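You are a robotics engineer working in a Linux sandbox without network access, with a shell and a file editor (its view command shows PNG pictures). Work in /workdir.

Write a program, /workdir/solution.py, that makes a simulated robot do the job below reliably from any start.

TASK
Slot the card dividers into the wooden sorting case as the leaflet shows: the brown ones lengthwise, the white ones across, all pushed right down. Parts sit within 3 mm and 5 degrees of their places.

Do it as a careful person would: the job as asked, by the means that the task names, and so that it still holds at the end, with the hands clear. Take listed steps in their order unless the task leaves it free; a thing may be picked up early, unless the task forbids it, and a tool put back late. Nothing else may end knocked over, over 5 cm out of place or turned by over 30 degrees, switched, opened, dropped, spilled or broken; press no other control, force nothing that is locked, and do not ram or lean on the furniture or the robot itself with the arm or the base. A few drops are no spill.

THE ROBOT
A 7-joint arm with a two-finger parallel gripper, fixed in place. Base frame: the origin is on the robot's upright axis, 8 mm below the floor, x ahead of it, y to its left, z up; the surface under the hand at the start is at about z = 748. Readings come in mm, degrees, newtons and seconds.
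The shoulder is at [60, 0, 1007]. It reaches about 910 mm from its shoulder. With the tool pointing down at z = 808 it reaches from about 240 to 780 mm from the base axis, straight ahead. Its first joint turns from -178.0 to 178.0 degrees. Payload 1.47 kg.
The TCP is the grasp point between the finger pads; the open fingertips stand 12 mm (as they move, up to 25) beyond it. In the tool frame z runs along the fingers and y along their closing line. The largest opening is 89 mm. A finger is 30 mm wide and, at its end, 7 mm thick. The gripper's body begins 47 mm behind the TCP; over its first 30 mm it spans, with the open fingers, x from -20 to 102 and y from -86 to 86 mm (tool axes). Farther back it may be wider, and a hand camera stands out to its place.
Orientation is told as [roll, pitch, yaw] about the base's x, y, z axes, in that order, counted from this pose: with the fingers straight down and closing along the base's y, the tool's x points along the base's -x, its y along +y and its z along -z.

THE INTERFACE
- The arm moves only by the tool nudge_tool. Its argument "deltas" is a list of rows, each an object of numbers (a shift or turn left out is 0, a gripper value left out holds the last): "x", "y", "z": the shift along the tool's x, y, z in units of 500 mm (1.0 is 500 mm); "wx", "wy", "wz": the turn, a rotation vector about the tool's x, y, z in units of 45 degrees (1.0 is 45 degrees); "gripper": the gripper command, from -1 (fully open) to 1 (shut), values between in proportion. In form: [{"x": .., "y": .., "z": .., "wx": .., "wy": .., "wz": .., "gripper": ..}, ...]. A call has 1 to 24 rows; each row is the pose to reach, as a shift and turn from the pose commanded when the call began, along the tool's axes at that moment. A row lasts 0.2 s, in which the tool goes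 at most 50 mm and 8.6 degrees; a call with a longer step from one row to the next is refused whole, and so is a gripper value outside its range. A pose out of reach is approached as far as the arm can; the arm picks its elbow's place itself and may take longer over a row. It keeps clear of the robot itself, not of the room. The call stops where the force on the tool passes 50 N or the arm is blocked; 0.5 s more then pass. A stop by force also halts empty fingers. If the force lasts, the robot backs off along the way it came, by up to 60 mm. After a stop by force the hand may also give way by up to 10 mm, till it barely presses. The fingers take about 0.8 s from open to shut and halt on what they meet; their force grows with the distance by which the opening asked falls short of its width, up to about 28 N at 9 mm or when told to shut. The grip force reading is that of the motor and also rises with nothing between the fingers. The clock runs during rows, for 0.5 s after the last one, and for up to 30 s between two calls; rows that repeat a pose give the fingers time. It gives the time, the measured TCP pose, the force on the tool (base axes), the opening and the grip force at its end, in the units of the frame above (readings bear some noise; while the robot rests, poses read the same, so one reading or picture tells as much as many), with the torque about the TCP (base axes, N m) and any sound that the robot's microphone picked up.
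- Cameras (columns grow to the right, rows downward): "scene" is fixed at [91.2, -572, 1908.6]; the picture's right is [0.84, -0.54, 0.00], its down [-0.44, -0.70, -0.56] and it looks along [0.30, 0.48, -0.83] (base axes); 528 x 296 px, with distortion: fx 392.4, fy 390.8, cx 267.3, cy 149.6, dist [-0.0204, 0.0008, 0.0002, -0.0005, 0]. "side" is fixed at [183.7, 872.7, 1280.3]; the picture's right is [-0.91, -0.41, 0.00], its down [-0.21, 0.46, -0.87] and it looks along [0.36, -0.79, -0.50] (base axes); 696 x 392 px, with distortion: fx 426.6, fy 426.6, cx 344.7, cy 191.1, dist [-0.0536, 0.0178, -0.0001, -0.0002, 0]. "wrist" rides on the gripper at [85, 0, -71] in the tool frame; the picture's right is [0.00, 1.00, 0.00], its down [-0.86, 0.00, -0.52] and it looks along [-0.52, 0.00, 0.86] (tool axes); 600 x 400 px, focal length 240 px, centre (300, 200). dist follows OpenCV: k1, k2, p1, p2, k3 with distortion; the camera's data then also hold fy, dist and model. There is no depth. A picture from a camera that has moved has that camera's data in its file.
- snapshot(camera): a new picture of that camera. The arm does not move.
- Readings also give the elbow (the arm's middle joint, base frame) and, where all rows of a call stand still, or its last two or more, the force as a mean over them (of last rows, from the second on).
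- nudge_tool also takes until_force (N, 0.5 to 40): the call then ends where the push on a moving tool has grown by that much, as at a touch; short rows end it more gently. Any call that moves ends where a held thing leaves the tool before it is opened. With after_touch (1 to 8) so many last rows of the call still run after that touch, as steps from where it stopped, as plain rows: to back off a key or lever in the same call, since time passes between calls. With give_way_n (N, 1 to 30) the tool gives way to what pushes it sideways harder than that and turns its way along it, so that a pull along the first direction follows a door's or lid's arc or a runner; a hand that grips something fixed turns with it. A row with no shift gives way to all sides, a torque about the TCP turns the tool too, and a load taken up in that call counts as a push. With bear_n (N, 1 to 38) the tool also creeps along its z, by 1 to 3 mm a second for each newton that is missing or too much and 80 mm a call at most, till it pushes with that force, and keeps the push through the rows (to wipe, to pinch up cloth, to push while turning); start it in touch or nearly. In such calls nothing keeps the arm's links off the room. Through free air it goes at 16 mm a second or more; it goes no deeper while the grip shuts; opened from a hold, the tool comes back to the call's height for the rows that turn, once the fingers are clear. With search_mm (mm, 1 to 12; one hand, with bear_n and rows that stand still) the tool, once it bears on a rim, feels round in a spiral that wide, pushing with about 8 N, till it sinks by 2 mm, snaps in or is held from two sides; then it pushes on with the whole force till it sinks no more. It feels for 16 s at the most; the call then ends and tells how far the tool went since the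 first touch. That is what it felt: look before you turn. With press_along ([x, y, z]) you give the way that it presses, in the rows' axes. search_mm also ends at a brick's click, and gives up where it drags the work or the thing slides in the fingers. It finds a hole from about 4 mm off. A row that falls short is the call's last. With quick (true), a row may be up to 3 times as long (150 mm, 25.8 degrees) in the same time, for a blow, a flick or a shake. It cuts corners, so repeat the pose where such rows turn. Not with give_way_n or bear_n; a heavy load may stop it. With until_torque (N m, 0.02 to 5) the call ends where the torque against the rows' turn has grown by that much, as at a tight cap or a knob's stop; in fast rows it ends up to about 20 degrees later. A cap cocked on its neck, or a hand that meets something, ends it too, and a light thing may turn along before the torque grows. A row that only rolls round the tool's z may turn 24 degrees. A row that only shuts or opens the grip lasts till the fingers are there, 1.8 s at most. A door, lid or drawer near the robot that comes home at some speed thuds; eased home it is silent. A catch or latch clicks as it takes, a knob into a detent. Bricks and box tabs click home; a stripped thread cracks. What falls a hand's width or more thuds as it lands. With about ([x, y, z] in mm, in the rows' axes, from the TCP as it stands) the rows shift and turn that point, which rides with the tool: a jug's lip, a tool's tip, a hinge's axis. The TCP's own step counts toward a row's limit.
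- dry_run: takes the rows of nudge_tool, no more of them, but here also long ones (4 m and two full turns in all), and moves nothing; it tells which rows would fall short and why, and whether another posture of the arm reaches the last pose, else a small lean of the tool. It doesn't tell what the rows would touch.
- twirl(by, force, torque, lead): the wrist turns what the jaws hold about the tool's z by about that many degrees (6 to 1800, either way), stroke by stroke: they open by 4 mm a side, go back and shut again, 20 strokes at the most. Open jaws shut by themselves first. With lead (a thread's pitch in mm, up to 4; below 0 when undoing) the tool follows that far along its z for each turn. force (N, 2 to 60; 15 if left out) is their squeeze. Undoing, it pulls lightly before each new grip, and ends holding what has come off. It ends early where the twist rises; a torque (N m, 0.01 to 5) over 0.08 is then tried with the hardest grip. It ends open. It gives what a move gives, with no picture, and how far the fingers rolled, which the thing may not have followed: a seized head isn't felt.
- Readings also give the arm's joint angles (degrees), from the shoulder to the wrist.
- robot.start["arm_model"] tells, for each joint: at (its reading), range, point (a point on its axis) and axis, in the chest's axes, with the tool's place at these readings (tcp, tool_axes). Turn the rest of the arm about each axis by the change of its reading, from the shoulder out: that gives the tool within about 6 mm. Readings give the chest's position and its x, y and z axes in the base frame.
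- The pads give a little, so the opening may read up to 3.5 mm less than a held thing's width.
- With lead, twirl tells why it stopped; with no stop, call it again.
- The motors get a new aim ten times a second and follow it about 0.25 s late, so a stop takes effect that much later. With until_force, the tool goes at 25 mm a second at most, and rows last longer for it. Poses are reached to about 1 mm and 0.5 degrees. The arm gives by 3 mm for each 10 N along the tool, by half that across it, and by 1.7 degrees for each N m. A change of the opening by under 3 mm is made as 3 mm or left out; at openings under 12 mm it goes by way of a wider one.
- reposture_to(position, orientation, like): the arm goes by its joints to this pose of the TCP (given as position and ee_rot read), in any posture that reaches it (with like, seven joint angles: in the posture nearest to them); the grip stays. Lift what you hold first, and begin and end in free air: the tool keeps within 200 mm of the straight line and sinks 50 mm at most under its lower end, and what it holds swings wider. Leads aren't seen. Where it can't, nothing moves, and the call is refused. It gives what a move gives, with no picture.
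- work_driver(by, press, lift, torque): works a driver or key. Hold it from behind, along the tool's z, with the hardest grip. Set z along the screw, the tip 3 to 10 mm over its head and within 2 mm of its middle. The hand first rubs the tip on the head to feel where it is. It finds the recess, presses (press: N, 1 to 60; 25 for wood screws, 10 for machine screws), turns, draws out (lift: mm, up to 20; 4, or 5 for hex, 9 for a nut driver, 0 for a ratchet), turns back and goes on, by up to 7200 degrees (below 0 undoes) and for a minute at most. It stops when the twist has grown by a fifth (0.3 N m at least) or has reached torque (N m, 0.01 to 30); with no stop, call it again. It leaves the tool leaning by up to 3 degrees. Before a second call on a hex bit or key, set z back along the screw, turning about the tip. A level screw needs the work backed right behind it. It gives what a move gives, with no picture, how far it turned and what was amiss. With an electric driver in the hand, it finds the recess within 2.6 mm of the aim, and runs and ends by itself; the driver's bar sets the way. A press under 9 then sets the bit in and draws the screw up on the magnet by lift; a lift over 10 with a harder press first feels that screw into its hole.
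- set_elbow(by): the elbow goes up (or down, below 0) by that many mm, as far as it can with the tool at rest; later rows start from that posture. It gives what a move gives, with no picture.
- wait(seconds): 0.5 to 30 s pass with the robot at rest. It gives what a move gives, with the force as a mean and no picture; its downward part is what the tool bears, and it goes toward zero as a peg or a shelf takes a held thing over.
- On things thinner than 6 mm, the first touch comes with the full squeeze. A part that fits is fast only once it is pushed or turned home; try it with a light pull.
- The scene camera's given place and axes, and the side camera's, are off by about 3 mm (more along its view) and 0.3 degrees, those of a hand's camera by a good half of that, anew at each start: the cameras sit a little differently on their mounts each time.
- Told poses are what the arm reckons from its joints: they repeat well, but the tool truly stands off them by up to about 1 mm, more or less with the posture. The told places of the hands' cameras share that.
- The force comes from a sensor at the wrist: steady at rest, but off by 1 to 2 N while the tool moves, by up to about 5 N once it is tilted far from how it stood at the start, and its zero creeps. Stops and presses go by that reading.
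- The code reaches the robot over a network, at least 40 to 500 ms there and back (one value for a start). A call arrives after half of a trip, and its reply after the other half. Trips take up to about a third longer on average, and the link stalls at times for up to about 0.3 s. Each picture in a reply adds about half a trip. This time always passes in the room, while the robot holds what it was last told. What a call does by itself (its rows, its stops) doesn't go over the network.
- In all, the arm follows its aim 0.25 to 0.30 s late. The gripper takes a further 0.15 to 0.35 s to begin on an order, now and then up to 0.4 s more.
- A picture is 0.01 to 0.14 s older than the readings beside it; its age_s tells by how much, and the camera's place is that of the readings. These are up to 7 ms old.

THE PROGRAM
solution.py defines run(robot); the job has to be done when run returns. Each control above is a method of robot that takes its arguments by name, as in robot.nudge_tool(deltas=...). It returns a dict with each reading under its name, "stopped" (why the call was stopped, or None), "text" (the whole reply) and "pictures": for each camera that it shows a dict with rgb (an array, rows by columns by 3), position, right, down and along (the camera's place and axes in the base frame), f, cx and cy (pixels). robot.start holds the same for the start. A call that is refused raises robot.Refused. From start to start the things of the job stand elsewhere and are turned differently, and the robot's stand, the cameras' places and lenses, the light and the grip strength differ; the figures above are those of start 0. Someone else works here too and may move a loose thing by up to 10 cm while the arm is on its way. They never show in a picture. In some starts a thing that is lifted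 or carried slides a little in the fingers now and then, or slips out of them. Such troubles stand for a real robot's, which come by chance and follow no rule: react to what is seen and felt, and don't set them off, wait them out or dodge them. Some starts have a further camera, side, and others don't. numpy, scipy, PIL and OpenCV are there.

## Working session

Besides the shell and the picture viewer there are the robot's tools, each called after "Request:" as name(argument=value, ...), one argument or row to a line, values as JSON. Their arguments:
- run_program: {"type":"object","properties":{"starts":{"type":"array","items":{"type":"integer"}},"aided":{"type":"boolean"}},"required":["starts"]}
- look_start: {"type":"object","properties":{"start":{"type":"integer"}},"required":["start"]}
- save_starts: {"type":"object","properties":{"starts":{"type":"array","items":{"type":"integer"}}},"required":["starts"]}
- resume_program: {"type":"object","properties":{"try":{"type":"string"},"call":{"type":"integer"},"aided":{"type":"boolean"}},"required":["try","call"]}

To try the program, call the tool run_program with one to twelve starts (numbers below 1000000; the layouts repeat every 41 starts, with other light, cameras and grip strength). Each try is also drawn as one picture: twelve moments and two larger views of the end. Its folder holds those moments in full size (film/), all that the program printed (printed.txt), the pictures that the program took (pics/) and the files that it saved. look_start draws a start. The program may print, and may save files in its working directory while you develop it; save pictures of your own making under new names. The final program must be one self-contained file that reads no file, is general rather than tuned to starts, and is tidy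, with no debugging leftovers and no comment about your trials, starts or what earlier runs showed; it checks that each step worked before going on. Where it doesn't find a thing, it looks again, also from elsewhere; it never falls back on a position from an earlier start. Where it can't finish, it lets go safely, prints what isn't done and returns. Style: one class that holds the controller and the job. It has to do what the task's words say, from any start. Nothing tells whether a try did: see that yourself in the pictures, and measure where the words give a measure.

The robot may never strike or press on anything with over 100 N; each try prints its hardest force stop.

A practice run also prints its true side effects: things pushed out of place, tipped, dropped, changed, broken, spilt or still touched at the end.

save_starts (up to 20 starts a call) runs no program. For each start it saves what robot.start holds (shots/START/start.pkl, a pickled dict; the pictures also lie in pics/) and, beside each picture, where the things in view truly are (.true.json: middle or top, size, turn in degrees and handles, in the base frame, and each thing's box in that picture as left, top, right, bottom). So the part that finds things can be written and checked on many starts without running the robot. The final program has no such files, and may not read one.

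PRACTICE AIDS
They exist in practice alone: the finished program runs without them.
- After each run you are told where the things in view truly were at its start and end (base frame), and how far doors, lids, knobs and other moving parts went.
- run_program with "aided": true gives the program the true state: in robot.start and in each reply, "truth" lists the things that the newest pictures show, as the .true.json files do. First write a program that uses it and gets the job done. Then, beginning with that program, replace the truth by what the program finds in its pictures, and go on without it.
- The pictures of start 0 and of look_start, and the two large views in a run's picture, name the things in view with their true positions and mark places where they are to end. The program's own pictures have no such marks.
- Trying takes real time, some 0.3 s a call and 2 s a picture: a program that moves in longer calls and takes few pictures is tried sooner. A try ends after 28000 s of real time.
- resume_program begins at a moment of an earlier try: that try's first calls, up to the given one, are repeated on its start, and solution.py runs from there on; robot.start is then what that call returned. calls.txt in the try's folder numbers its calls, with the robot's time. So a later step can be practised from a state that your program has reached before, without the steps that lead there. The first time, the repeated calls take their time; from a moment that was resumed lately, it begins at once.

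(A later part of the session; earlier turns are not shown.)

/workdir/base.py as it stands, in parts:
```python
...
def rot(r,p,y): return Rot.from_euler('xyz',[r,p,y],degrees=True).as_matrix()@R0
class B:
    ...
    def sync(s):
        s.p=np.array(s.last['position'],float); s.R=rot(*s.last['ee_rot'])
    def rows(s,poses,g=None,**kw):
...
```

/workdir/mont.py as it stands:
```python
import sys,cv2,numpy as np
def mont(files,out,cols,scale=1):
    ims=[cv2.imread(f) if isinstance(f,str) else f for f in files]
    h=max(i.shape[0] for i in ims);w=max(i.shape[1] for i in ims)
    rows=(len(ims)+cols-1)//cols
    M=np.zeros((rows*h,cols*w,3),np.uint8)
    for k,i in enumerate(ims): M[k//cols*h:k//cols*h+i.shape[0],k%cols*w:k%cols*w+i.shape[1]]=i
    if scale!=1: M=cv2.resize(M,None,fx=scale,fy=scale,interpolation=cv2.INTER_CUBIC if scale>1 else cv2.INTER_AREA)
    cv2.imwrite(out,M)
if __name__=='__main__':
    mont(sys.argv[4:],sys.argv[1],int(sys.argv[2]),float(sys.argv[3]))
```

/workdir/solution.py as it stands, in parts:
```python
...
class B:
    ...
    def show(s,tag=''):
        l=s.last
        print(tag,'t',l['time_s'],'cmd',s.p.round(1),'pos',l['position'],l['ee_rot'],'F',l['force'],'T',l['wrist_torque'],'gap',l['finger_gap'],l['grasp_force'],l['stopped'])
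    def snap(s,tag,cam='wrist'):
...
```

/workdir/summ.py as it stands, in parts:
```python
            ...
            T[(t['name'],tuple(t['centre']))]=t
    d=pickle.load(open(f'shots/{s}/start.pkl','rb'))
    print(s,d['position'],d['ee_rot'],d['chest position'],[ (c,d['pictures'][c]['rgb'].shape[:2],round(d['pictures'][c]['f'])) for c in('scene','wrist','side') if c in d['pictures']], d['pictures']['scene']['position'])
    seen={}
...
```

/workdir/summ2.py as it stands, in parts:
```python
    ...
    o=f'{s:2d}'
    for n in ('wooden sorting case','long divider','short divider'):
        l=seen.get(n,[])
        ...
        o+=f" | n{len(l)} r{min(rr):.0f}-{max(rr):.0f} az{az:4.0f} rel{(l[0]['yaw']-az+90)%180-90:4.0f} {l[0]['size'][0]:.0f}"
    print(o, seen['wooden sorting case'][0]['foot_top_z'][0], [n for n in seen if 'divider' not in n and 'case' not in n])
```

View /workdir/m1.png

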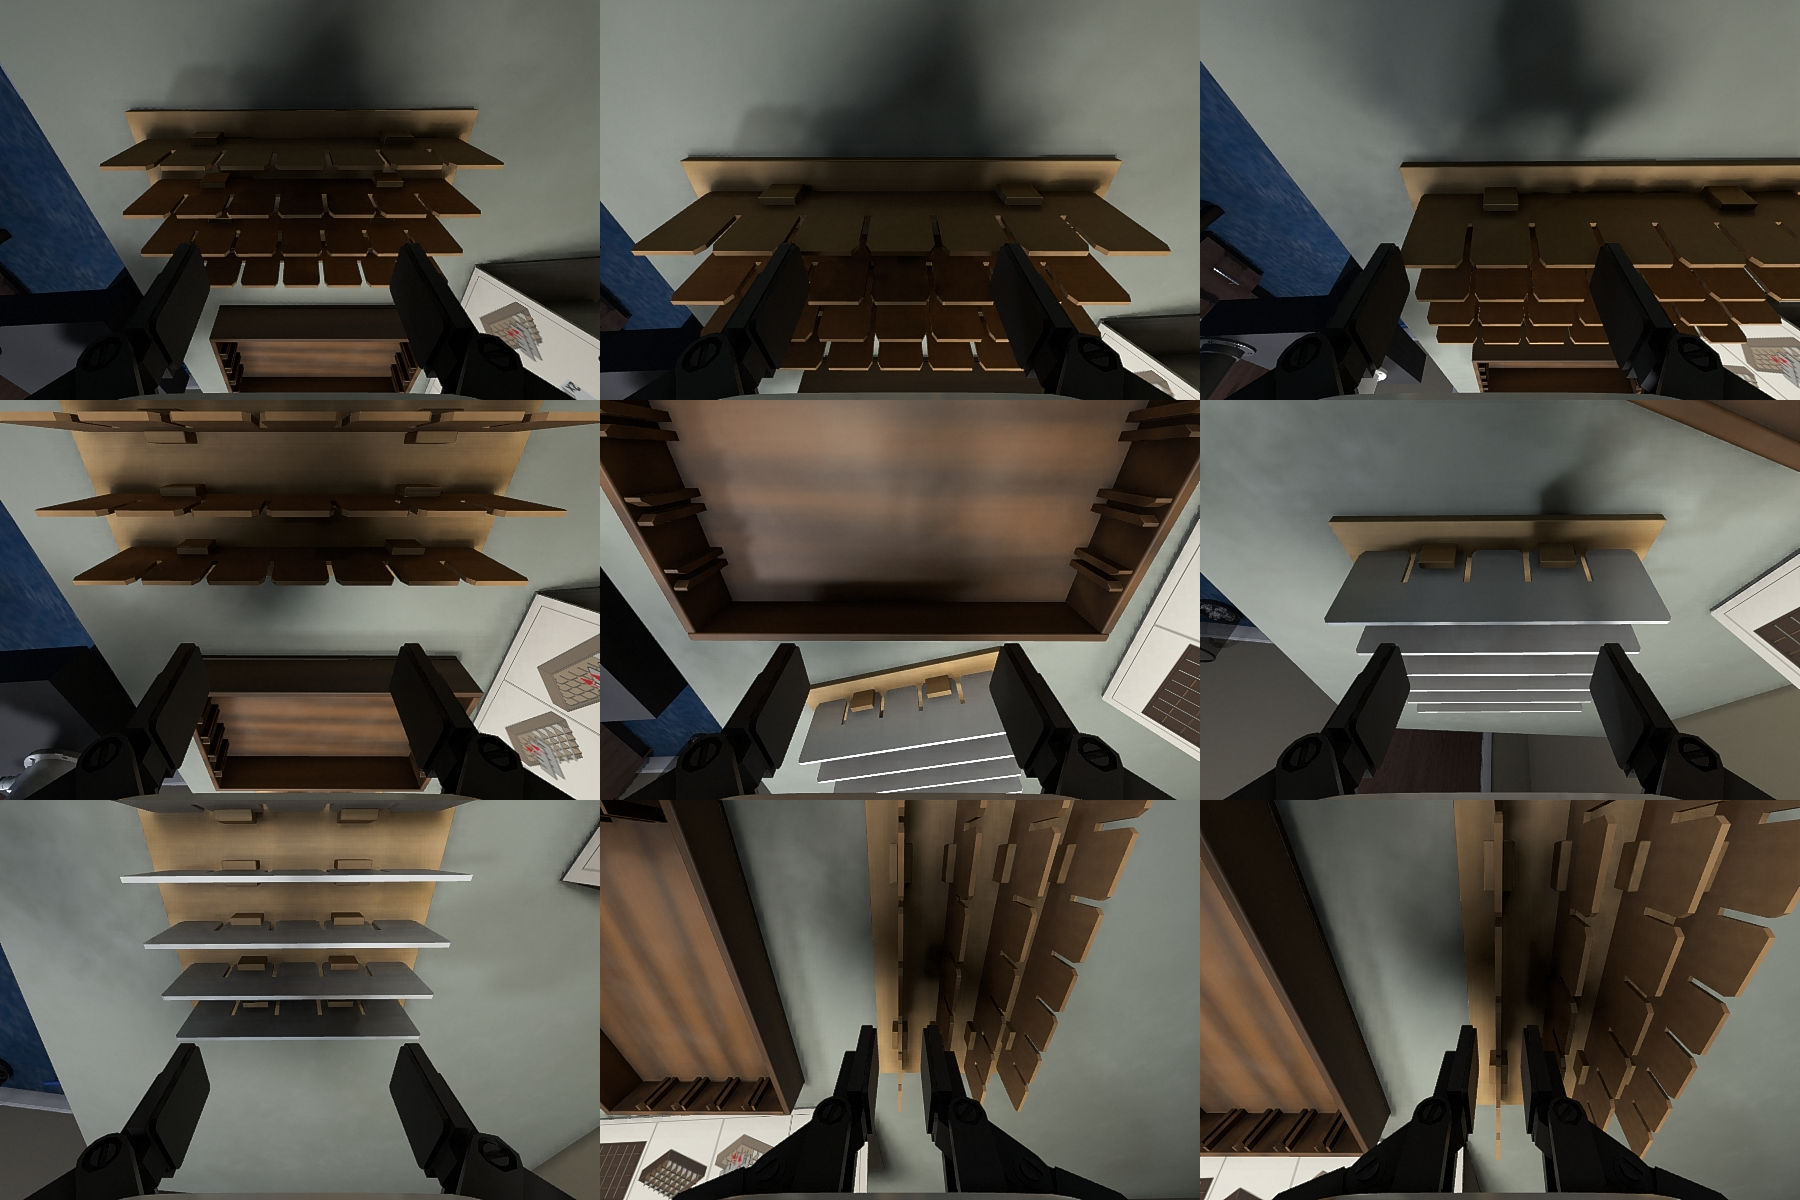

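View /workdir/m2.png

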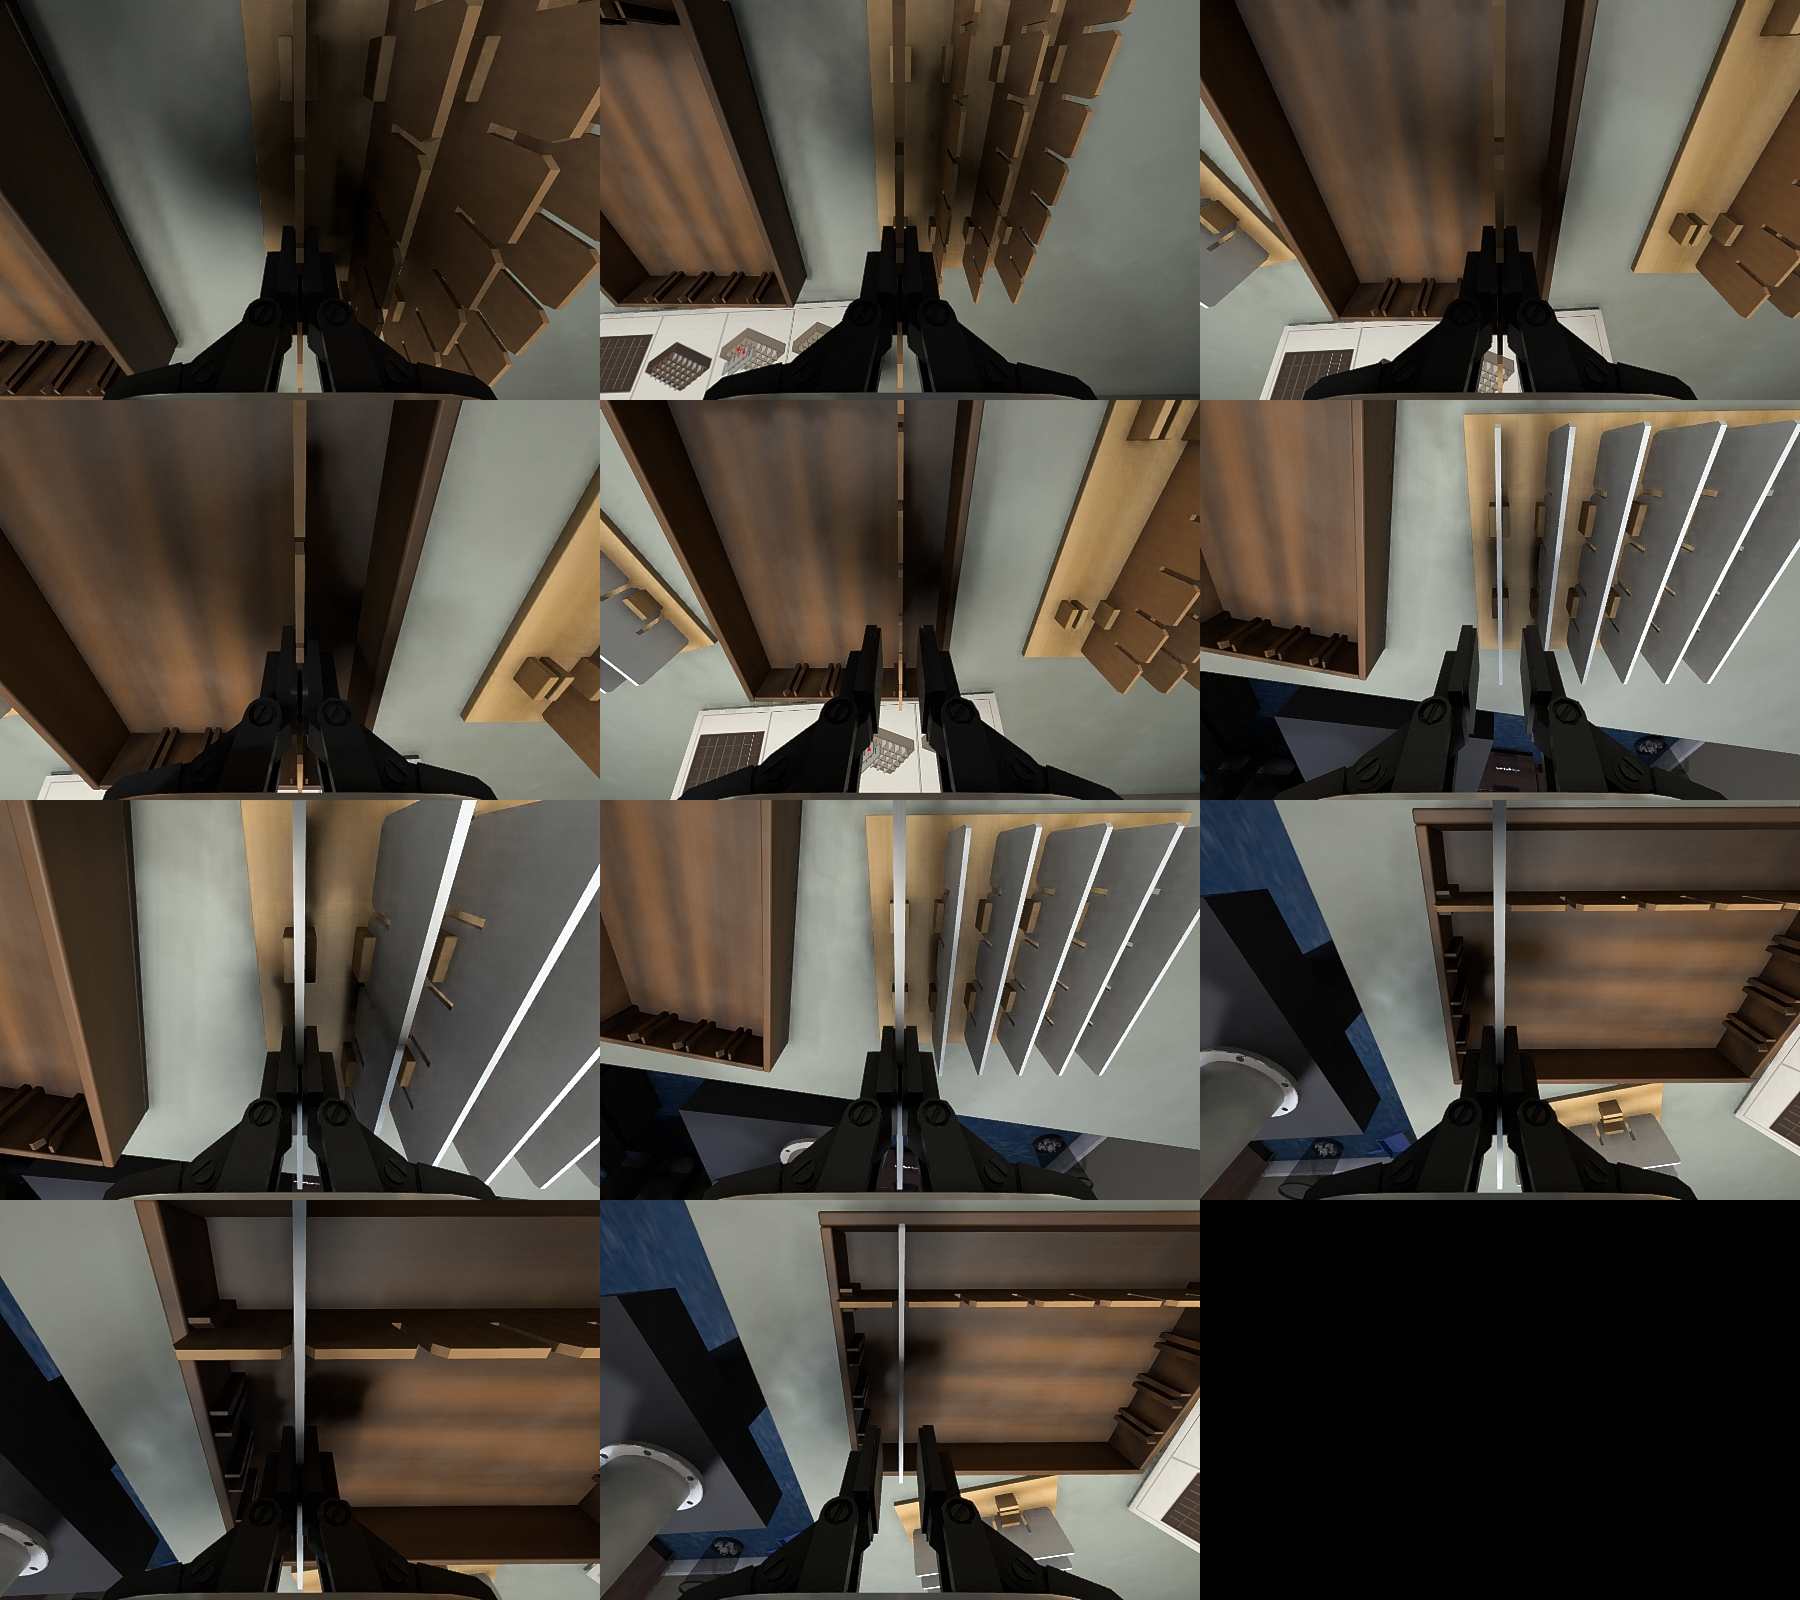

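```bash
cd /workdir; cat > t1.py <<'E'
import pickle,cv2,numpy as np
from base import *
from mont import mont
crops=[]
for s in range(14):
    d=pickle.load(open(f'shots/{s}/start.pkl','rb'));w=d['pictures']['wrist']
    R=rot(*d['ee_rot'])
    g=w['rgb'].max(2)
    print(s,(R.T@(w['position']-d['position'])).round(1),(R.T@w['along']).round(4),(R.T@w['right']).round(4),w['f'],w['cx'],w['cy'],w.get('dist'))
    if s<12: crops.append(np.hstack([w['rgb'][230:300,170:220,::-1],w['rgb'][230:300,380:430,::-1]]))
mont(crops,'m1.png',4,4)
L=pickle.load(open('runs/005_start0/log.pkl','rb'))
L3=pickle.load(open('runs/003_start0/log.pkl','rb'))
def rect(w,O,u,v,ur,vr,k=6):
    U,V=np.meshgrid(np.arange(*ur,1/k),np.arange(*vr,1/k))
    P=O+U[...,None]*u+V[...,None]*v-w['position']
    z=P@w['along']
    im=cv2.remap(w['rgb'][...,::-1],(P@w['right']/z*w['f']+w['cx']-.5).astype('f4'),(P@w['down']/z*w['f']+w['cy']-.5).astype('f4'),cv2.INTER_CUBIC)
    im=(255*(im/255.)**.6).astype('u1')
    for a in range(ur[0],ur[1],10):
        cv2.line(im,((a-ur[0])*k,0),((a-ur[0])*k,8),(0,255,255)); cv2.putText(im,str(a),((a-ur[0])*k,20),0,.35,(0,255,255))
    for a in range(vr[0],vr[1],10):
        cv2.line(im,(0,(a-vr[0])*k),(8,(a-vr[0])*k),(0,255,255)); cv2.putText(im,str(a),(10,(a-vr[0])*k),0,.35,(0,255,255))
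    return im
def ax(y): 
    y=np.radians(y); return np.array([np.cos(y),np.sin(y),0]),np.array([-np.sin(y),np.cos(y),0])
Z=np.array([0,0,1.]);u,v=ax(-5);u2,v2=ax(11)
W=lambda L,i:L[i][1]['pictures']['wrist']
mont([rect(W(L,2),np.array([504,484,818]),u,-Z,(-150,100),(-10,70)),rect(W(L,5),np.array([486,-79,818]),u2,-Z,(-120,120),(-10,70)),
 rect(W(L3,9),np.array([501,130,798])+u*130,v,-Z,(-120,120),(-10,60))],'m2.png',1)
E
python3 t1.py; grep -h STOP runs/005_start0/printed.txt
```

```text
0 [ 86.1   0.2 -69.8] [-0.5183  0.      0.8552] [5.e-04 1.e+00 3.e-04] 239.5 300.0 200.0 None
1 [ 85.7   0.2 -70.1] [-5.173e-01 -3.000e-04  8.558e-01] [-1.e-04  1.e+00  2.e-04] 239.5 300.0 200.0 None
2 [ 85.7  -0.1 -70. ] [-5.161e-01  3.000e-04  8.565e-01] [1.2e-03 1.0e+00 3.0e-04] 239.5 300.0 200.0 None
3 [ 85.6   0.1 -70.1] [-5.166e-01 -6.000e-04  8.562e-01] [-4.e-04  1.e+00  4.e-04] 239.5 300.0 200.0 None
4 [ 85.9  -0.2 -70. ] [-5.187e-01  4.000e-04  8.550e-01] [-8.e-04  1.e+00 -9.e-04] 239.5 300.0 200.0 None
5 [ 85.9  -0.2 -69.7] [-0.5164  0.      0.8563] [3.e-04 1.e+00 0.e+00] 239.5 300.0 200.0 None
6 [ 85.9   0.2 -70.1] [-5.17e-01  5.00e-04  8.56e-01] [ 5.e-04  1.e+00 -3.e-04] 239.5 300.0 200.0 None
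7 [ 86.1  -0.3 -69.9] [-5.182e-01 -6.000e-04  8.552e-01] [2.e-04 1.e+00 8.e-04] 239.5 300.0 200.0 None
8 [ 85.8   0.  -70. ] [-5.179e-01 -1.000e-04  8.554e-01] [7.e-04 1.e+00 6.e-04] 239.5 300.0 200.0 None
9 [ 85.7   0.  -69.9] [-5.178e-01  5.000e-04  8.555e-01] [-0.e+00  1.e+00 -6.e-04] 239.5 300.0 200.0 None
10 [ 85.8  -0.4 -69.9] [-5.172e-01 -5.000e-04  8.559e-01] [-2.e-04  1.e+00  4.e-04] 239.5 300.0 200.0 None
11 [ 85.7  -0.2 -69.8] [-5.165e-01  1.000e-04  8.563e-01] [1.4e-03 1.0e+00 8.0e-04] 239.5 300.0 200.0 None
12 [ 85.7  -0.1 -69.9] [-5.192e-01 -4.000e-04  8.547e-01] [-1.7e-03  1.0e+00 -6.0e-04] 239.5 300.0 200.0 None
13 [ 85.8  -0.1 -69.8] [-5.167e-01 -2.000e-04  8.561e-01] [2.e-04 1.e+00 3.e-04] 239.5 300.0 200.0 None
STOP stopped in row 1: the force on the tool changed by as much as was asked; the commanded pose now lies on the row's line, as far along as the tool got
```

View /workdir/m1.png

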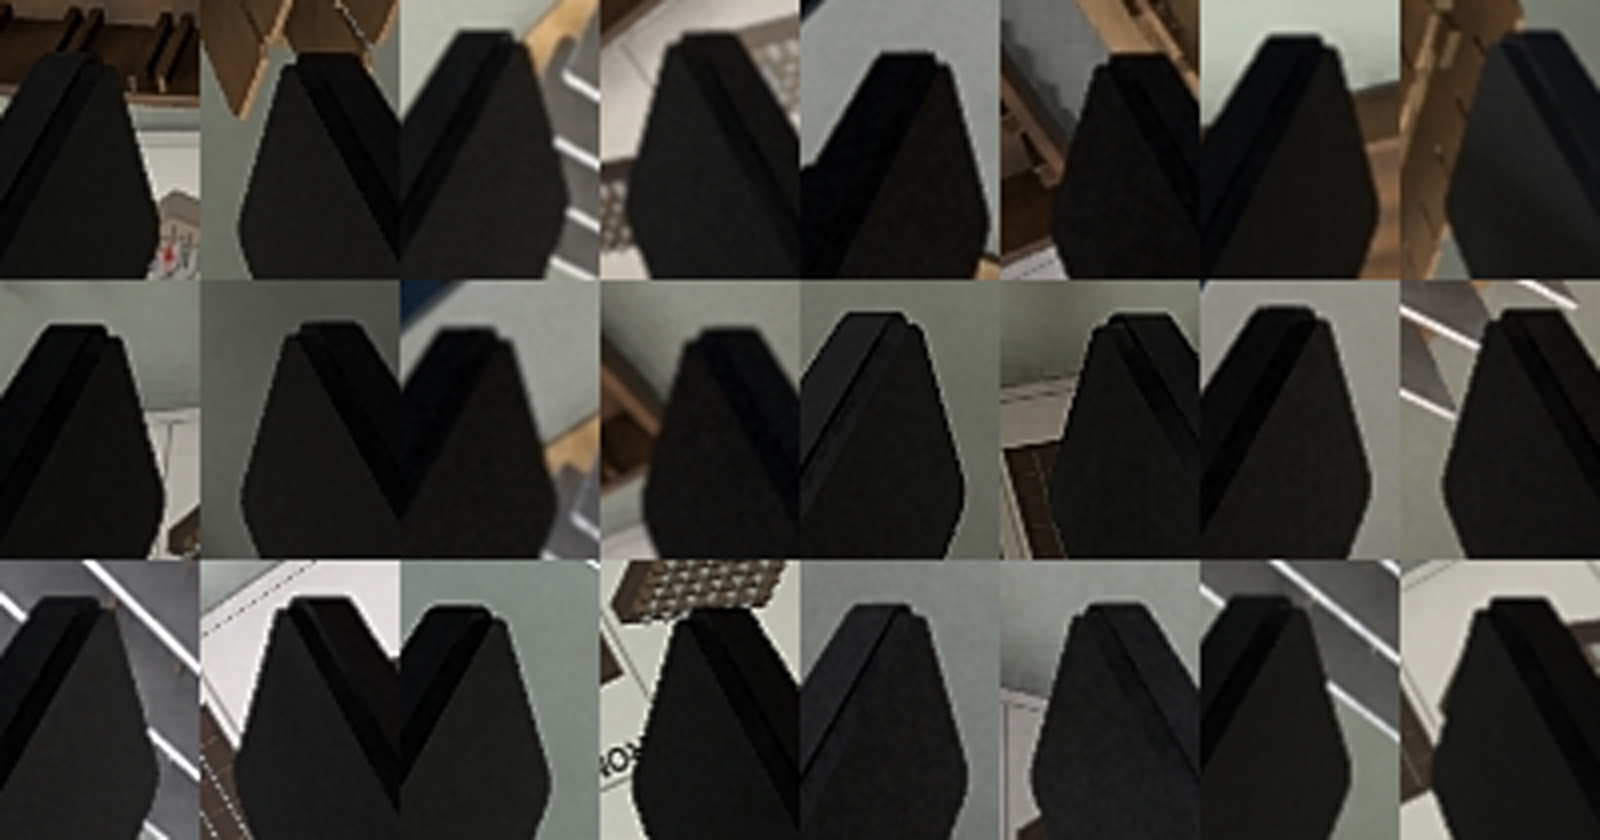

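View /workdir/m2.png

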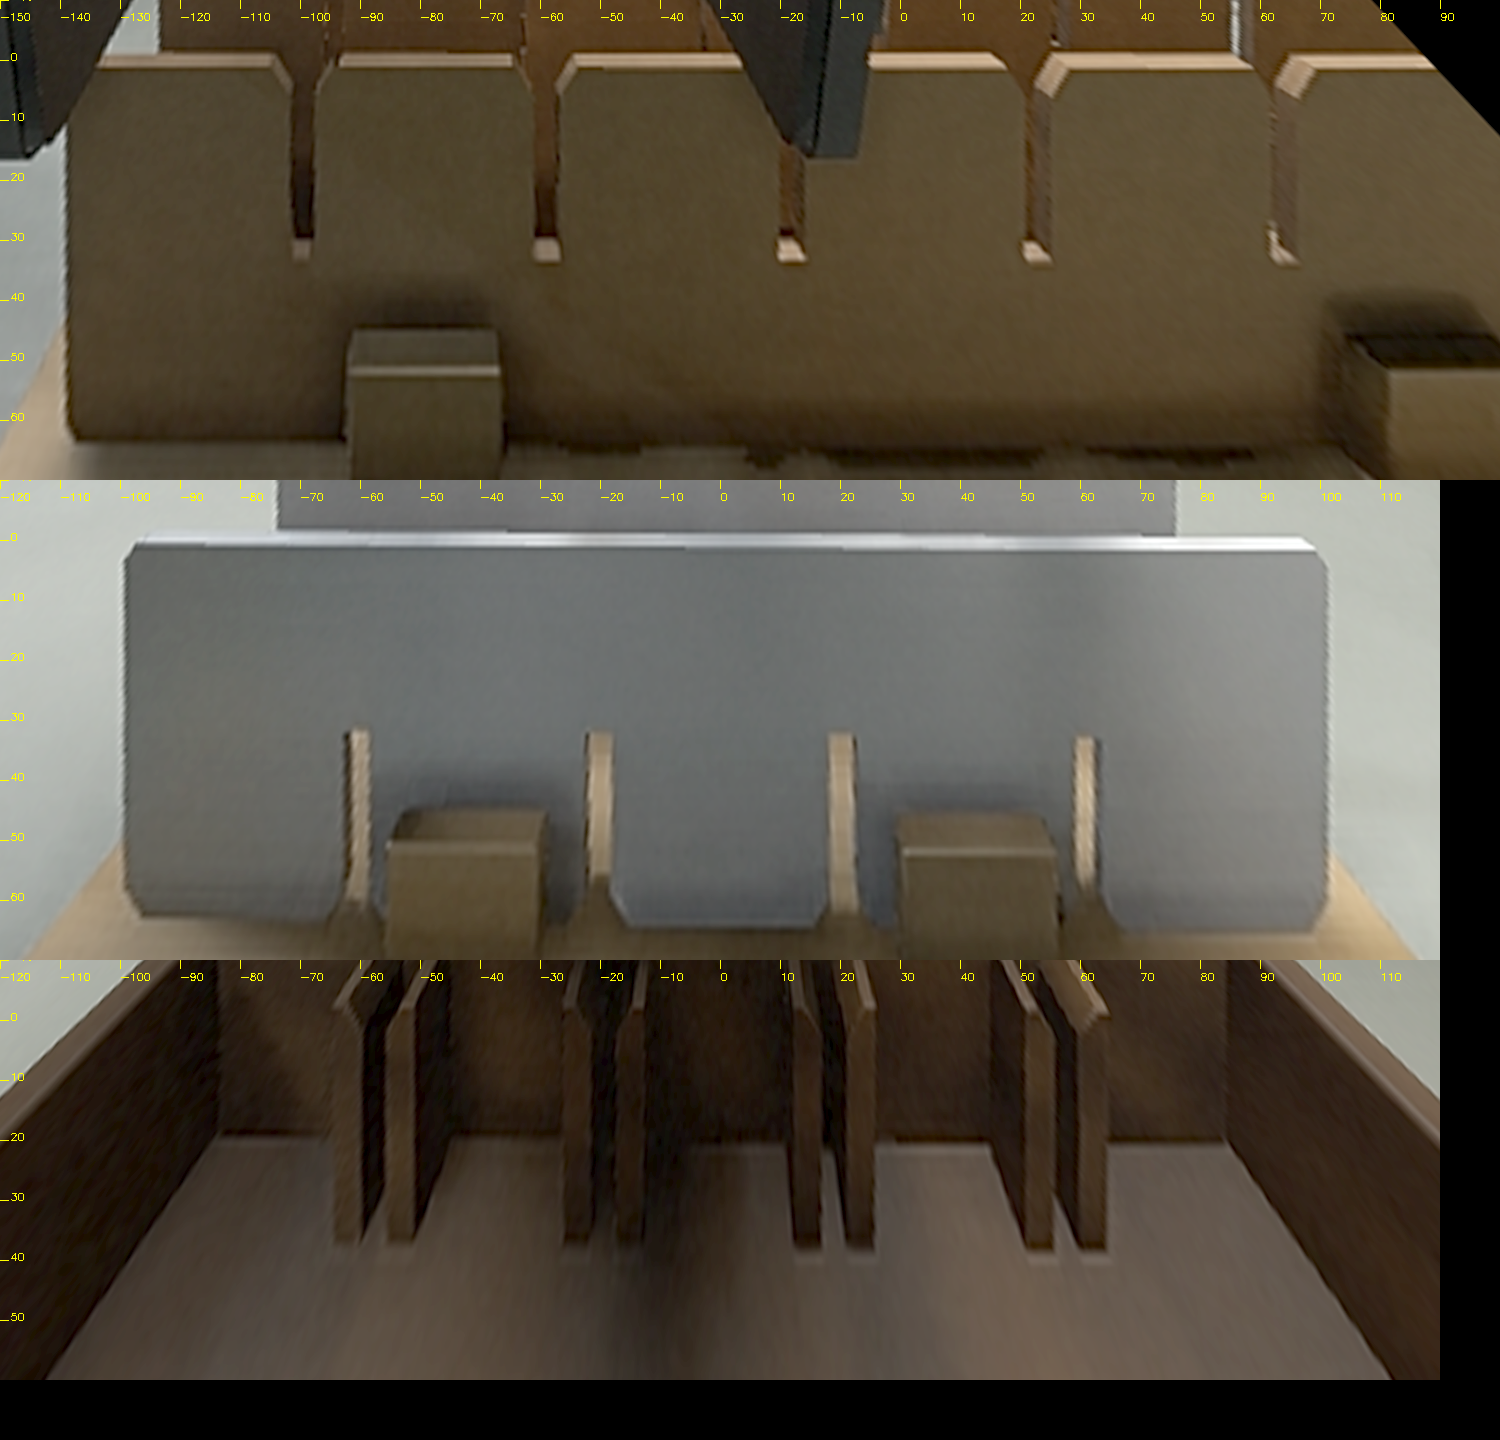

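```bash
cd /workdir; cat > aided.py <<'E'
import numpy as np, pickle, time
from scipy.spatial.transform import Rotation as Rot
R0=np.diag([-1.,1,-1]); Z=np.array([0,0,1.])
def rot(r,p,y): return Rot.from_euler('xyz',[r,p,y],degrees=True).as_matrix()@R0
def ax(y):
    y=np.radians(y); return np.array([np.cos(y),np.sin(y),0]),np.array([-np.sin(y),np.cos(y),0])
SH=np.array([60,0,1007.])
def az(p): return np.degrees(np.arctan2(p[1],p[0]-60))
def near(a,ref,per=360): return ref+(a-ref+per/2)%per-per/2
def stretch(p,yaw,tilt):
    z=rot(0,tilt,yaw)[:,2]; d=p-247*z-SH; a=d@z
    return np.hypot(a,np.linalg.norm(d-a*z)-76)
class B:
    def __init__(s,robot):
        s.r=robot; s.last=robot.start; s.e=np.array(s.last['ee_rot'],float); s.p=np.array(s.last['position'],float); s.log=[]
        j=s.last['joint angles']; s.e[2]=near(s.e[2],az(s.p)-180-j[6]); print(j,s.e)
        s.T=robot.start['truth']
    def blend(s,k):
        s.p=s.p+k*(np.array(s.last['position'])-s.p); s.e=s.e+k*(near(np.array(s.last['ee_rot']),s.e)-s.e)
    def rows(s,poses,g=None,**kw):
        rows=[]; R1=rot(*s.e)
        for p,e in poses:
            d=R1.T@(p-s.p)/500; w=Rot.from_matrix(R1.T@rot(*e)).as_rotvec(degrees=True)/45
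            row=dict(zip(('x','y','z','wx','wy','wz'),map(float,[*d,*w])))
            if g is not None: row['gripper']=float(g)
            rows.append(row)
        s.last=s.r.nudge_tool(deltas=rows,**kw)
        s.p,s.e=poses[-1]
        for l in s.last['text'].split('\n'):
            if l.split(':')[0] not in ('time_s','position','ee_rot','force','mean force','wrist_torque','finger_gap','grasp_force','joint angles','elbow',"joints allow a turn about the tool's z of",'chest position','chest axes') and 'as much as was asked' not in l: print('   >>',s.last['time_s'],l)
        if s.last['stopped'] or 'out of reach' in s.last['text']: s.blend(1)
        elif np.linalg.norm(s.last['force'])<1.5: s.blend(.5)
        return s.last
    def go(s,p,yaw=None,tilt=None,g=None,step=40,**kw):
        p=np.array(p,float); e=np.array([0,s.e[1] if tilt is None else tilt,s.e[2] if yaw is None else yaw])
        n=max(1,int(np.ceil(max(np.linalg.norm(p-s.p)/step,np.linalg.norm(e-s.e)/8))))
        P=[(s.p+(p-s.p)*k/n,s.e+(e-s.e)*k/n) for k in range(1,n+1)]
        for i in range(0,n,24):
            r=s.rows(P[i:i+24],g,**kw)
            if r['stopped']: break
        return r
    def show(s,tag=''):
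        l=s.last
        print(tag,'t',l['time_s'],'pos',l['position'],l['ee_rot'],'F',l['force'],'T',l['wrist_torque'],'gap',l['finger_gap'],l['grasp_force'],'elbow',l['elbow'][2],'j3',l['joint angles'][2],'j7',l['joint angles'][6])
    def snap(s,tag,cam='wrist'):
        r=s.r.snapshot(camera=cam); 
        s.log.append(dict(tag=tag,cam=cam,truth=r['truth'],p=s.last['position'],e=s.last['ee_rot'],gap=s.last['finger_gap'],t=s.last['time_s']))
        pickle.dump(s.log,open('log.pkl','wb')); s.T=r['truth']; return r
    def find(s,name,p=None):
        l=[t for t in s.T if t['name']==name]
        if not l: return None
        if p is not None: l.sort(key=lambda t:np.linalg.norm(np.array(t['centre'])-p))
        return l[0]
def run(robot):
    b=B(robot); D=6
    case=b.find('wooden sorting case'); tz=case['foot_top_z'][0]; C=np.array([*case['centre'][:2],tz])
    cards={n:[t for t in b.T if t['name']==n+' divider'] for n in('long','short')}
    a=az(C); u,v=ax(a)
    y=a-180
    b.go(b.p+Z*(tz+330-b.p[2]))
    b.go(SH*[1,1,0]+u*430+Z*(tz+330),y,15); b.show('over'); b.snap('overview')
    y0=near(case['yaw'],a-180,90)
    for yy,h,back in ((y0+90,200,60),(y0,170,60),(y0-90,200,60)):
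        P=C+ax(yy)[0]*back*.5+Z*h
        b.go(P,yy,0); b.show('cal'); b.snap('cal')
    for kind,offs in (('long',(60,20,-20,-60)),('short',(-100,-60,-20,20,60,100))):
        cards[kind].sort(key=lambda t:np.linalg.norm(t['centre']-C))
        for card,off in zip(cards[kind],offs):
            for it in range(3):
                c=np.array(card['centre'])+Z*31; y=near(card['yaw'],az(c)-180,180); u,v=ax(y)
                for o,tilt in ((0,0),(0,10),(0,20),(40,20),(40,25),(80,25),(120,25)):
                    if stretch(c+u*o+Z*(D+72),y,tilt)<642: break
                G=c+u*o+Z*D
                b.go(G+Z*65,y,tilt,g=.5); b.snap('pre')
                n=b.find(kind+' divider',c-Z*31)
                moved=np.linalg.norm(np.array(n['centre'])-card['centre'])
                if moved>2: print('MOVED',card,n)
                card=n
                if moved<2: break
            r=b.go(G,y,tilt,until_force=4)
            if r['stopped']: b.show('BUMP'); b.snap('bump'); b.snap('bump','scene'); return
            b.go(G,y,tilt,g=1); b.show(f'{kind} {off} o{o} shut'); b.snap('shut')
            def inhand():
                t=b.find(kind+' divider',b.p-u*o-Z*37); d=np.array(t['centre'])-b.last['position']
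                return np.array([d@u,d@v,d[2],t['tilt']]).round(1)
            h0=inhand()
            b.go(G+Z*28,y,tilt,step=10); b.go(G+Z*72,y,tilt,step=25); b.snap('lifted'); h1=inhand()
            if b.last['finger_gap']<1.5: print('LOST'); b.r.wait(seconds=1); b.snap('lost'); b.snap('lost','scene'); print(b.T); return
            for it in range(3):
                C=np.array([*case['centre'][:2],tz]); cu,cv=ax(case['yaw'])
                c=C+(cv if kind=='long' else cu)*off+Z*68
                y=near(case['yaw']+(0 if kind=='long' else 90),az(c)-180,180); u,v=ax(y)
                G=c+u*o+Z*D
                b.go(G+Z*72,y,tilt); b.snap('over')
                if b.last['finger_gap']<1.5: print('LOST'); b.r.wait(seconds=1); b.snap('lost'); b.snap('lost','scene'); print(b.T); return
                n=b.find('wooden sorting case'); moved=np.linalg.norm(np.array(n['centre'])-case['centre'])
                if moved>3: print('MOVED',case,n)
                case=n
                if moved<1.2: break
            h2=inhand(); print('   inhand',h0,h1,h2,'SLID' if np.abs(h2-h0).max()>1.5 else '')
            if abs(h2[0]+o)>1.5: G=G-u*(h2[0]+o)
            r=b.go(G-Z*6,y,tilt,until_force=5); b.show('   in %.1f'%(b.last['position'][2]-G[2]))
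            if b.last['position'][2]-G[2]>2: b.snap('stuck')
            b.go(b.p,g=.6); b.go(G+Z*65,y,tilt); b.snap('after')
            print('   placed',b.find(kind+' divider',c-Z*31))
    b.go(C+Z*200+ax(y0)[0]*30,y0,0,g=-1); b.snap('end')
    print(' '*2500)
E
cp aided.py solution.py
```

```text
(no output)
```

Request:
run_program(
  starts=[3,7,1,2],
  aided=true,
)

```text
start 3: the program ran to its end; ended at 216 s after 152 calls; force stops 0; side effects: none; picture: runs/006_start3/film.png
truly, at the start (base frame, mm): wooden sorting case middle [602.0, 264.0, 768.0], turned -74.0 degrees; long divider middle [536.0, 615.0, 782.0], turned -3.0 degrees; long divider middle [534.0, 575.0, 782.0], turned -3.0 degrees; long divider middle [532.0, 535.0, 782.0], turned -3.0 degrees; long divider middle [530.0, 495.0, 782.0], turned -3.0 degrees; short divider middle [608.0, 53.0, 782.0], turned 13.0 degrees; short divider middle [617.0, 16.0, 782.0], turned 13.0 degrees; short divider middle [625.0, -21.0, 782.0], turned 13.0 degrees; short divider middle [634.0, -58.0, 782.0], turned 13.0 degrees; short divider middle [642.0, -95.0, 782.0], turned 13.0 degrees; short divider middle [650.0, -132.0, 782.0], turned 13.0 degrees
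truly, at the end (base frame, mm): wooden sorting case middle [603.0, 264.0, 768.0], turned -74.0 degrees; long divider middle [546.0, 247.0, 780.0], turned 106.0 degrees; long divider middle [584.0, 258.0, 780.0], turned 106.0 degrees; long divider middle [623.0, 269.0, 780.0], turned 106.0 degrees; long divider middle [661.0, 280.0, 780.0], turned 106.0 degrees; short divider middle [576.0, 360.0, 780.0], turned 16.0 degrees; short divider middle [586.0, 321.0, 780.0], turned 16.0 degrees; short divider middle [598.0, 282.0, 780.0], turned 16.0 degrees; short divider middle [609.0, 244.0, 780.0], turned 16.0 degrees; short divider middle [620.0, 206.0, 780.0], turned 16.0 degrees; short divider middle [632.0, 167.0, 780.0], turned 16.0 degrees; divider leaflet middle [902.0, 329.0, 876.0], turned -72.0 degrees; short divider rack middle [629.0, -40.0, 757.0], turned -77.0 degrees; long divider rack middle [533.0, 555.0, 757.0], turned -93.0 degrees

start 7: the program ran to its end; ended at 162 s after 125 calls; force stops 0; side effects: none; picture: runs/006_start7/film.png
truly, at the start (base frame, mm): wooden sorting case middle [267.0, 572.0, 762.0], turned -115.0 degrees; long divider middle [-8.0, 787.0, 776.0], turned 38.0 degrees; long divider middle [16.0, 756.0, 776.0], turned 38.0 degrees; long divider middle [40.0, 724.0, 776.0], turned 38.0 degrees; long divider middle [65.0, 692.0, 776.0], turned 38.0 degrees; short divider middle [461.0, 476.0, 776.0], turned 60.0 degrees; short divider middle [494.0, 458.0, 776.0], turned 60.0 degrees; short divider middle [527.0, 439.0, 776.0], turned 60.0 degrees; short divider middle [560.0, 420.0, 776.0], turned 60.0 degrees; short divider middle [593.0, 401.0, 776.0], turned 60.0 degrees; short divider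 middle [626.0, 382.0, 776.0], turned 60.0 degrees; short divider rack middle [544.0, 429.0, 751.0], turned -30.0 degrees
truly, at the end (base frame, mm): wooden sorting case middle [268.0, 575.0, 762.0], turned -115.0 degrees; long divider middle [214.0, 601.0, 774.0], turned 65.0 degrees; long divider middle [251.0, 584.0, 774.0], turned 65.0 degrees; long divider middle [287.0, 567.0, 774.0], turned 65.0 degrees; long divider middle [323.0, 550.0, 774.0], turned 65.0 degrees; short divider middle [311.0, 666.0, 774.0], turned 155.0 degrees; short divider middle [294.0, 630.0, 774.0], turned 155.0 degrees; short divider middle [277.0, 594.0, 774.0], turned 155.0 degrees; short divider middle [559.0, 420.0, 776.0], turned 60.0 degrees; short divider middle [593.0, 401.0, 776.0], turned 60.0 degrees; short divider middle [626.0, 382.0, 776.0], turned 60.0 degrees; short divider rack middle [543.0, 429.0, 751.0], turned -30.0 degrees; divider leaflet middle [510.0, 812.0, 870.0], turned -26.0 degrees
.1 -36.7   0. ] [  0.7  -0.5 -36.2   0. ] [  0.1   0.6 -36.8   0. ] 
   in -0.5 t 146.7 pos [276.9, 593.6, 810.5] [0.1, 0.0, -24.9] F [0.1, 0.2, 0.9] T [-0.06, 0.04, 0.01] gap 2.8 25.1 elbow 1180.8 j3 29.5 j7 -71.4
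   placed {'name': 'short divider', 'centre': [277.0, 594.0, 774.0], 'size': [197.0, 3.0, 62.0], 'yaw': 155.0, 'tilt': 0, 'foot_top_z': [743.0, 805.0]}
short 20 o0 shut t 157.2 pos [559.7, 419.2, 812.9] [0.2, 0.1, -120.1] F [-0.2, 0.3, 0.0] T [-0.04, -0.04, 0.02] gap 2.8 24.7 elbow 1175.9 j3 9.8 j7 -15.3
   >> 159.6 stopped in row 2: the held thing left the tool; the commanded pose is now the measured one
LOST
[{'name': 'wooden sorting case', 'centre': [268.0, 575.0, 762.0], 'size': [294.0, 214.0, 50.0], 'yaw': -115.0, 'tilt': 0, 'foot_top_z': [737.0, 787.0]}, {'name': 'long divider', 'centre': [214.0, 601.0, 774.0], 'size': [278.0, 3.0, 62.0], 'yaw': 65.0, 'tilt': 0, 'foot_top_z': [743.0, 805.0]}, {'name': 'long divider', 'centre': [251.0, 584.0, 774.0], 'size': [278.0, 3.0, 62.0], 'yaw': 65.0, 'tilt': 0, 'foot_top_z': [743.0, 805.0]}, {'name': 'long divider', 'centre': [287.0, 567.0, 774.0], 'size': [278.0, 3.0, 62.0], 'yaw': 65.0, 'tilt': 0, 'foot_top_z': [743.0, 805.0]}, {'name': 'long divider', 'centre': [323.0, 550.0, 774.0], 'size': [278.0, 3.0, 62.0], 'yaw': 65.0, 'tilt': 0, 'foot_top_z': [743.0, 805.0]}, {'name': 'short divider', 'centre': [311.0, 666.0, 774.0], 'size': [197.0, 3.0, 62.0], 'yaw': 155.0, 'tilt': 0, 'foot_top_z': [743.0, 805.0]}, {'name': 'short divider', 'centre': [294.0, 630.0, 774.0], 'size': [197.0, 3.0, 62.0], 'yaw': 155.0, 'tilt': 0, 'foot_top_z': [743.0, 805.0]}, {'name': 'short divider', 'centre': [277.0, 594.0, 774.0], 'size': [197.0, 3.0, 62.0], 'yaw': 155.0, 'tilt': 0, 'foot_top_z': [743.0, 805.0]}, {'name': 'short divider', 'centre': [559.0, 420.0, 776.0], 'size': [197.0, 3.0, 62.0], 'yaw': 60.0, 'tilt': 0, 'foot_top_z': [745.0, 807.0]}, {'name': 'short divider', 'centre': [593.0, 401.0, 776.0], 'size': [197.0, 3.0, 62.0], 'yaw': 60.0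, 'tilt': 0, 'foot_top_z': [745.0, 807.0]}, {'name': 'short divider', 'centre': [626.0, 382.0, 776.0], 'size': [197.0, 3.0, 62.0], 'yaw': 60.0, 'tilt': 0, 'foot_top_z': [745.0, 807.0]}, {'name': 'short divider rack', 'centre': [543.0, 429.0, 751.0], 'size': [240.0, 220.0, 28.0], 'yaw': -30.0, 'tilt': 0, 'foot_top_z': [737.0, 765.0]}, {'name': 'divider leaflet', 'centre': [510.0, 812.0, 870.0], 'size': [420.0, 193.0, 265.0], 'yaw': -26.0, 'tilt': 0, 'foot_top_z': [737.0, 1003.0]}]

start 1: the program ran to its end; ended at 217 s after 153 calls; force stops 0; side effects: none; picture: runs/006_start1/film.png
truly, at the start (base frame, mm): wooden sorting case middle [349.0, 438.0, 766.0], turned -38.0 degrees; long divider middle [81.0, 655.0, 780.0], turned 45.0 degrees; long divider middle [109.0, 627.0, 780.0], turned 45.0 degrees; long divider middle [137.0, 598.0, 780.0], turned 45.0 degrees; long divider middle [165.0, 570.0, 780.0], turned 45.0 degrees; short divider middle [502.0, 271.0, 780.0], turned 47.0 degrees; short divider middle [530.0, 245.0, 780.0], turned 47.0 degrees; short divider middle [558.0, 219.0, 780.0], turned 47.0 degrees; short divider middle [585.0, 193.0, 780.0], turned 47.0 degrees; short divider middle [613.0, 167.0, 780.0], turned 47.0 degrees; short divider middle [641.0, 141.0, 780.0], turned 47.0 degrees; short divider rack middle [571.0, 206.0, 755.0], turned -43.0 degrees
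truly, at the end (base frame, mm): wooden sorting case middle [349.0, 439.0, 766.0], turned -38.0 degrees; long divider middle [313.0, 392.0, 778.0], turned 142.0 degrees; long divider middle [338.0, 423.0, 778.0], turned 142.0 degrees; long divider middle [362.0, 455.0, 778.0], turned 142.0 degrees; long divider middle [387.0, 486.0, 778.0], turned 142.0 degrees; short divider middle [271.0, 500.0, 778.0], turned 52.0 degrees; short divider middle [302.0, 476.0, 778.0], turned 52.0 degrees; short divider middle [334.0, 451.0, 778.0], turned 52.0 degrees; short divider middle [366.0, 426.0, 778.0], turned 52.0 degrees; short divider middle [397.0, 401.0, 778.0], turned 52.0 degrees; short divider middle [429.0, 377.0, 778.0], turned 52.0 degrees; divider leaflet middle [583.0, 556.0, 874.0], turned -41.0 degrees; long divider rack middle [123.0, 613.0, 755.0], turned -45.0 degrees; short divider rack middle [572.0, 206.0, 755.0], turned -43.0 degrees

start 2: the program ran to its end; ended at 215 s after 153 calls; force stops 0; side effects: none; picture: runs/006_start2/film.png
truly, at the start (base frame, mm): wooden sorting case middle [269.0, 493.0, 769.0], turned -54.0 degrees; long divider middle [28.0, 726.0, 783.0], turned 38.0 degrees; long divider middle [53.0, 694.0, 783.0], turned 38.0 degrees; long divider middle [78.0, 663.0, 783.0], turned 38.0 degrees; long divider middle [102.0, 632.0, 783.0], turned 38.0 degrees; short divider middle [396.0, 290.0, 783.0], turned 59.0 degrees; short divider middle [428.0, 270.0, 783.0], turned 59.0 degrees; short divider middle [460.0, 250.0, 783.0], turned 59.0 degrees; short divider middle [493.0, 230.0, 783.0], turned 59.0 degrees; short divider middle [525.0, 211.0, 783.0], turned 59.0 degrees; short divider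 middle [558.0, 191.0, 783.0], turned 59.0 degrees; long divider rack middle [65.0, 679.0, 758.0], turned -52.0 degrees
truly, at the end (base frame, mm): wooden sorting case middle [269.0, 494.0, 769.0], turned -54.0 degrees; long divider middle [220.0, 459.0, 781.0], turned 126.0 degrees; long divider middle [252.0, 483.0, 781.0], turned 126.0 degrees; long divider middle [285.0, 506.0, 781.0], turned 126.0 degrees; long divider middle [317.0, 529.0, 781.0], turned 126.0 degrees; short divider middle [210.0, 575.0, 781.0], turned 36.0 degrees; short divider middle [233.0, 543.0, 781.0], turned 36.0 degrees; short divider middle [257.0, 511.0, 781.0], turned 36.0 degrees; short divider middle [280.0, 478.0, 781.0], turned 36.0 degrees; short divider middle [303.0, 446.0, 781.0], turned 36.0 degrees; short divider middle [327.0, 414.0, 781.0], turned 36.0 degrees; divider leaflet middle [530.0, 611.0, 877.0], turned -49.0 degrees; long divider rack middle [65.0, 679.0, 758.0], turned -52.0 degrees; short divider rack middle [476.0, 241.0, 758.0], turned -31.0 degrees
truly, parts that move: brown carton left bottom flap turns from 90 (shut) to 0 (open) degrees: 0 at the start, 0 to 0 on the way, 0 at the end; brown carton front bottom flap turns from 90 (shut) to 0 (open) degrees: 0 at the start, 0 to 0 on the way, 0 at the end; brown carton back bottom flap turns from 90 (shut) to 0 (open) degrees: 0 at the start, 0 to 0 on the way, 0 at the end; brown carton right bottom flap turns from 90 (shut) to 0 (open) degrees: -0 at the start, -0 to -0 on the way, -0 at the end
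```

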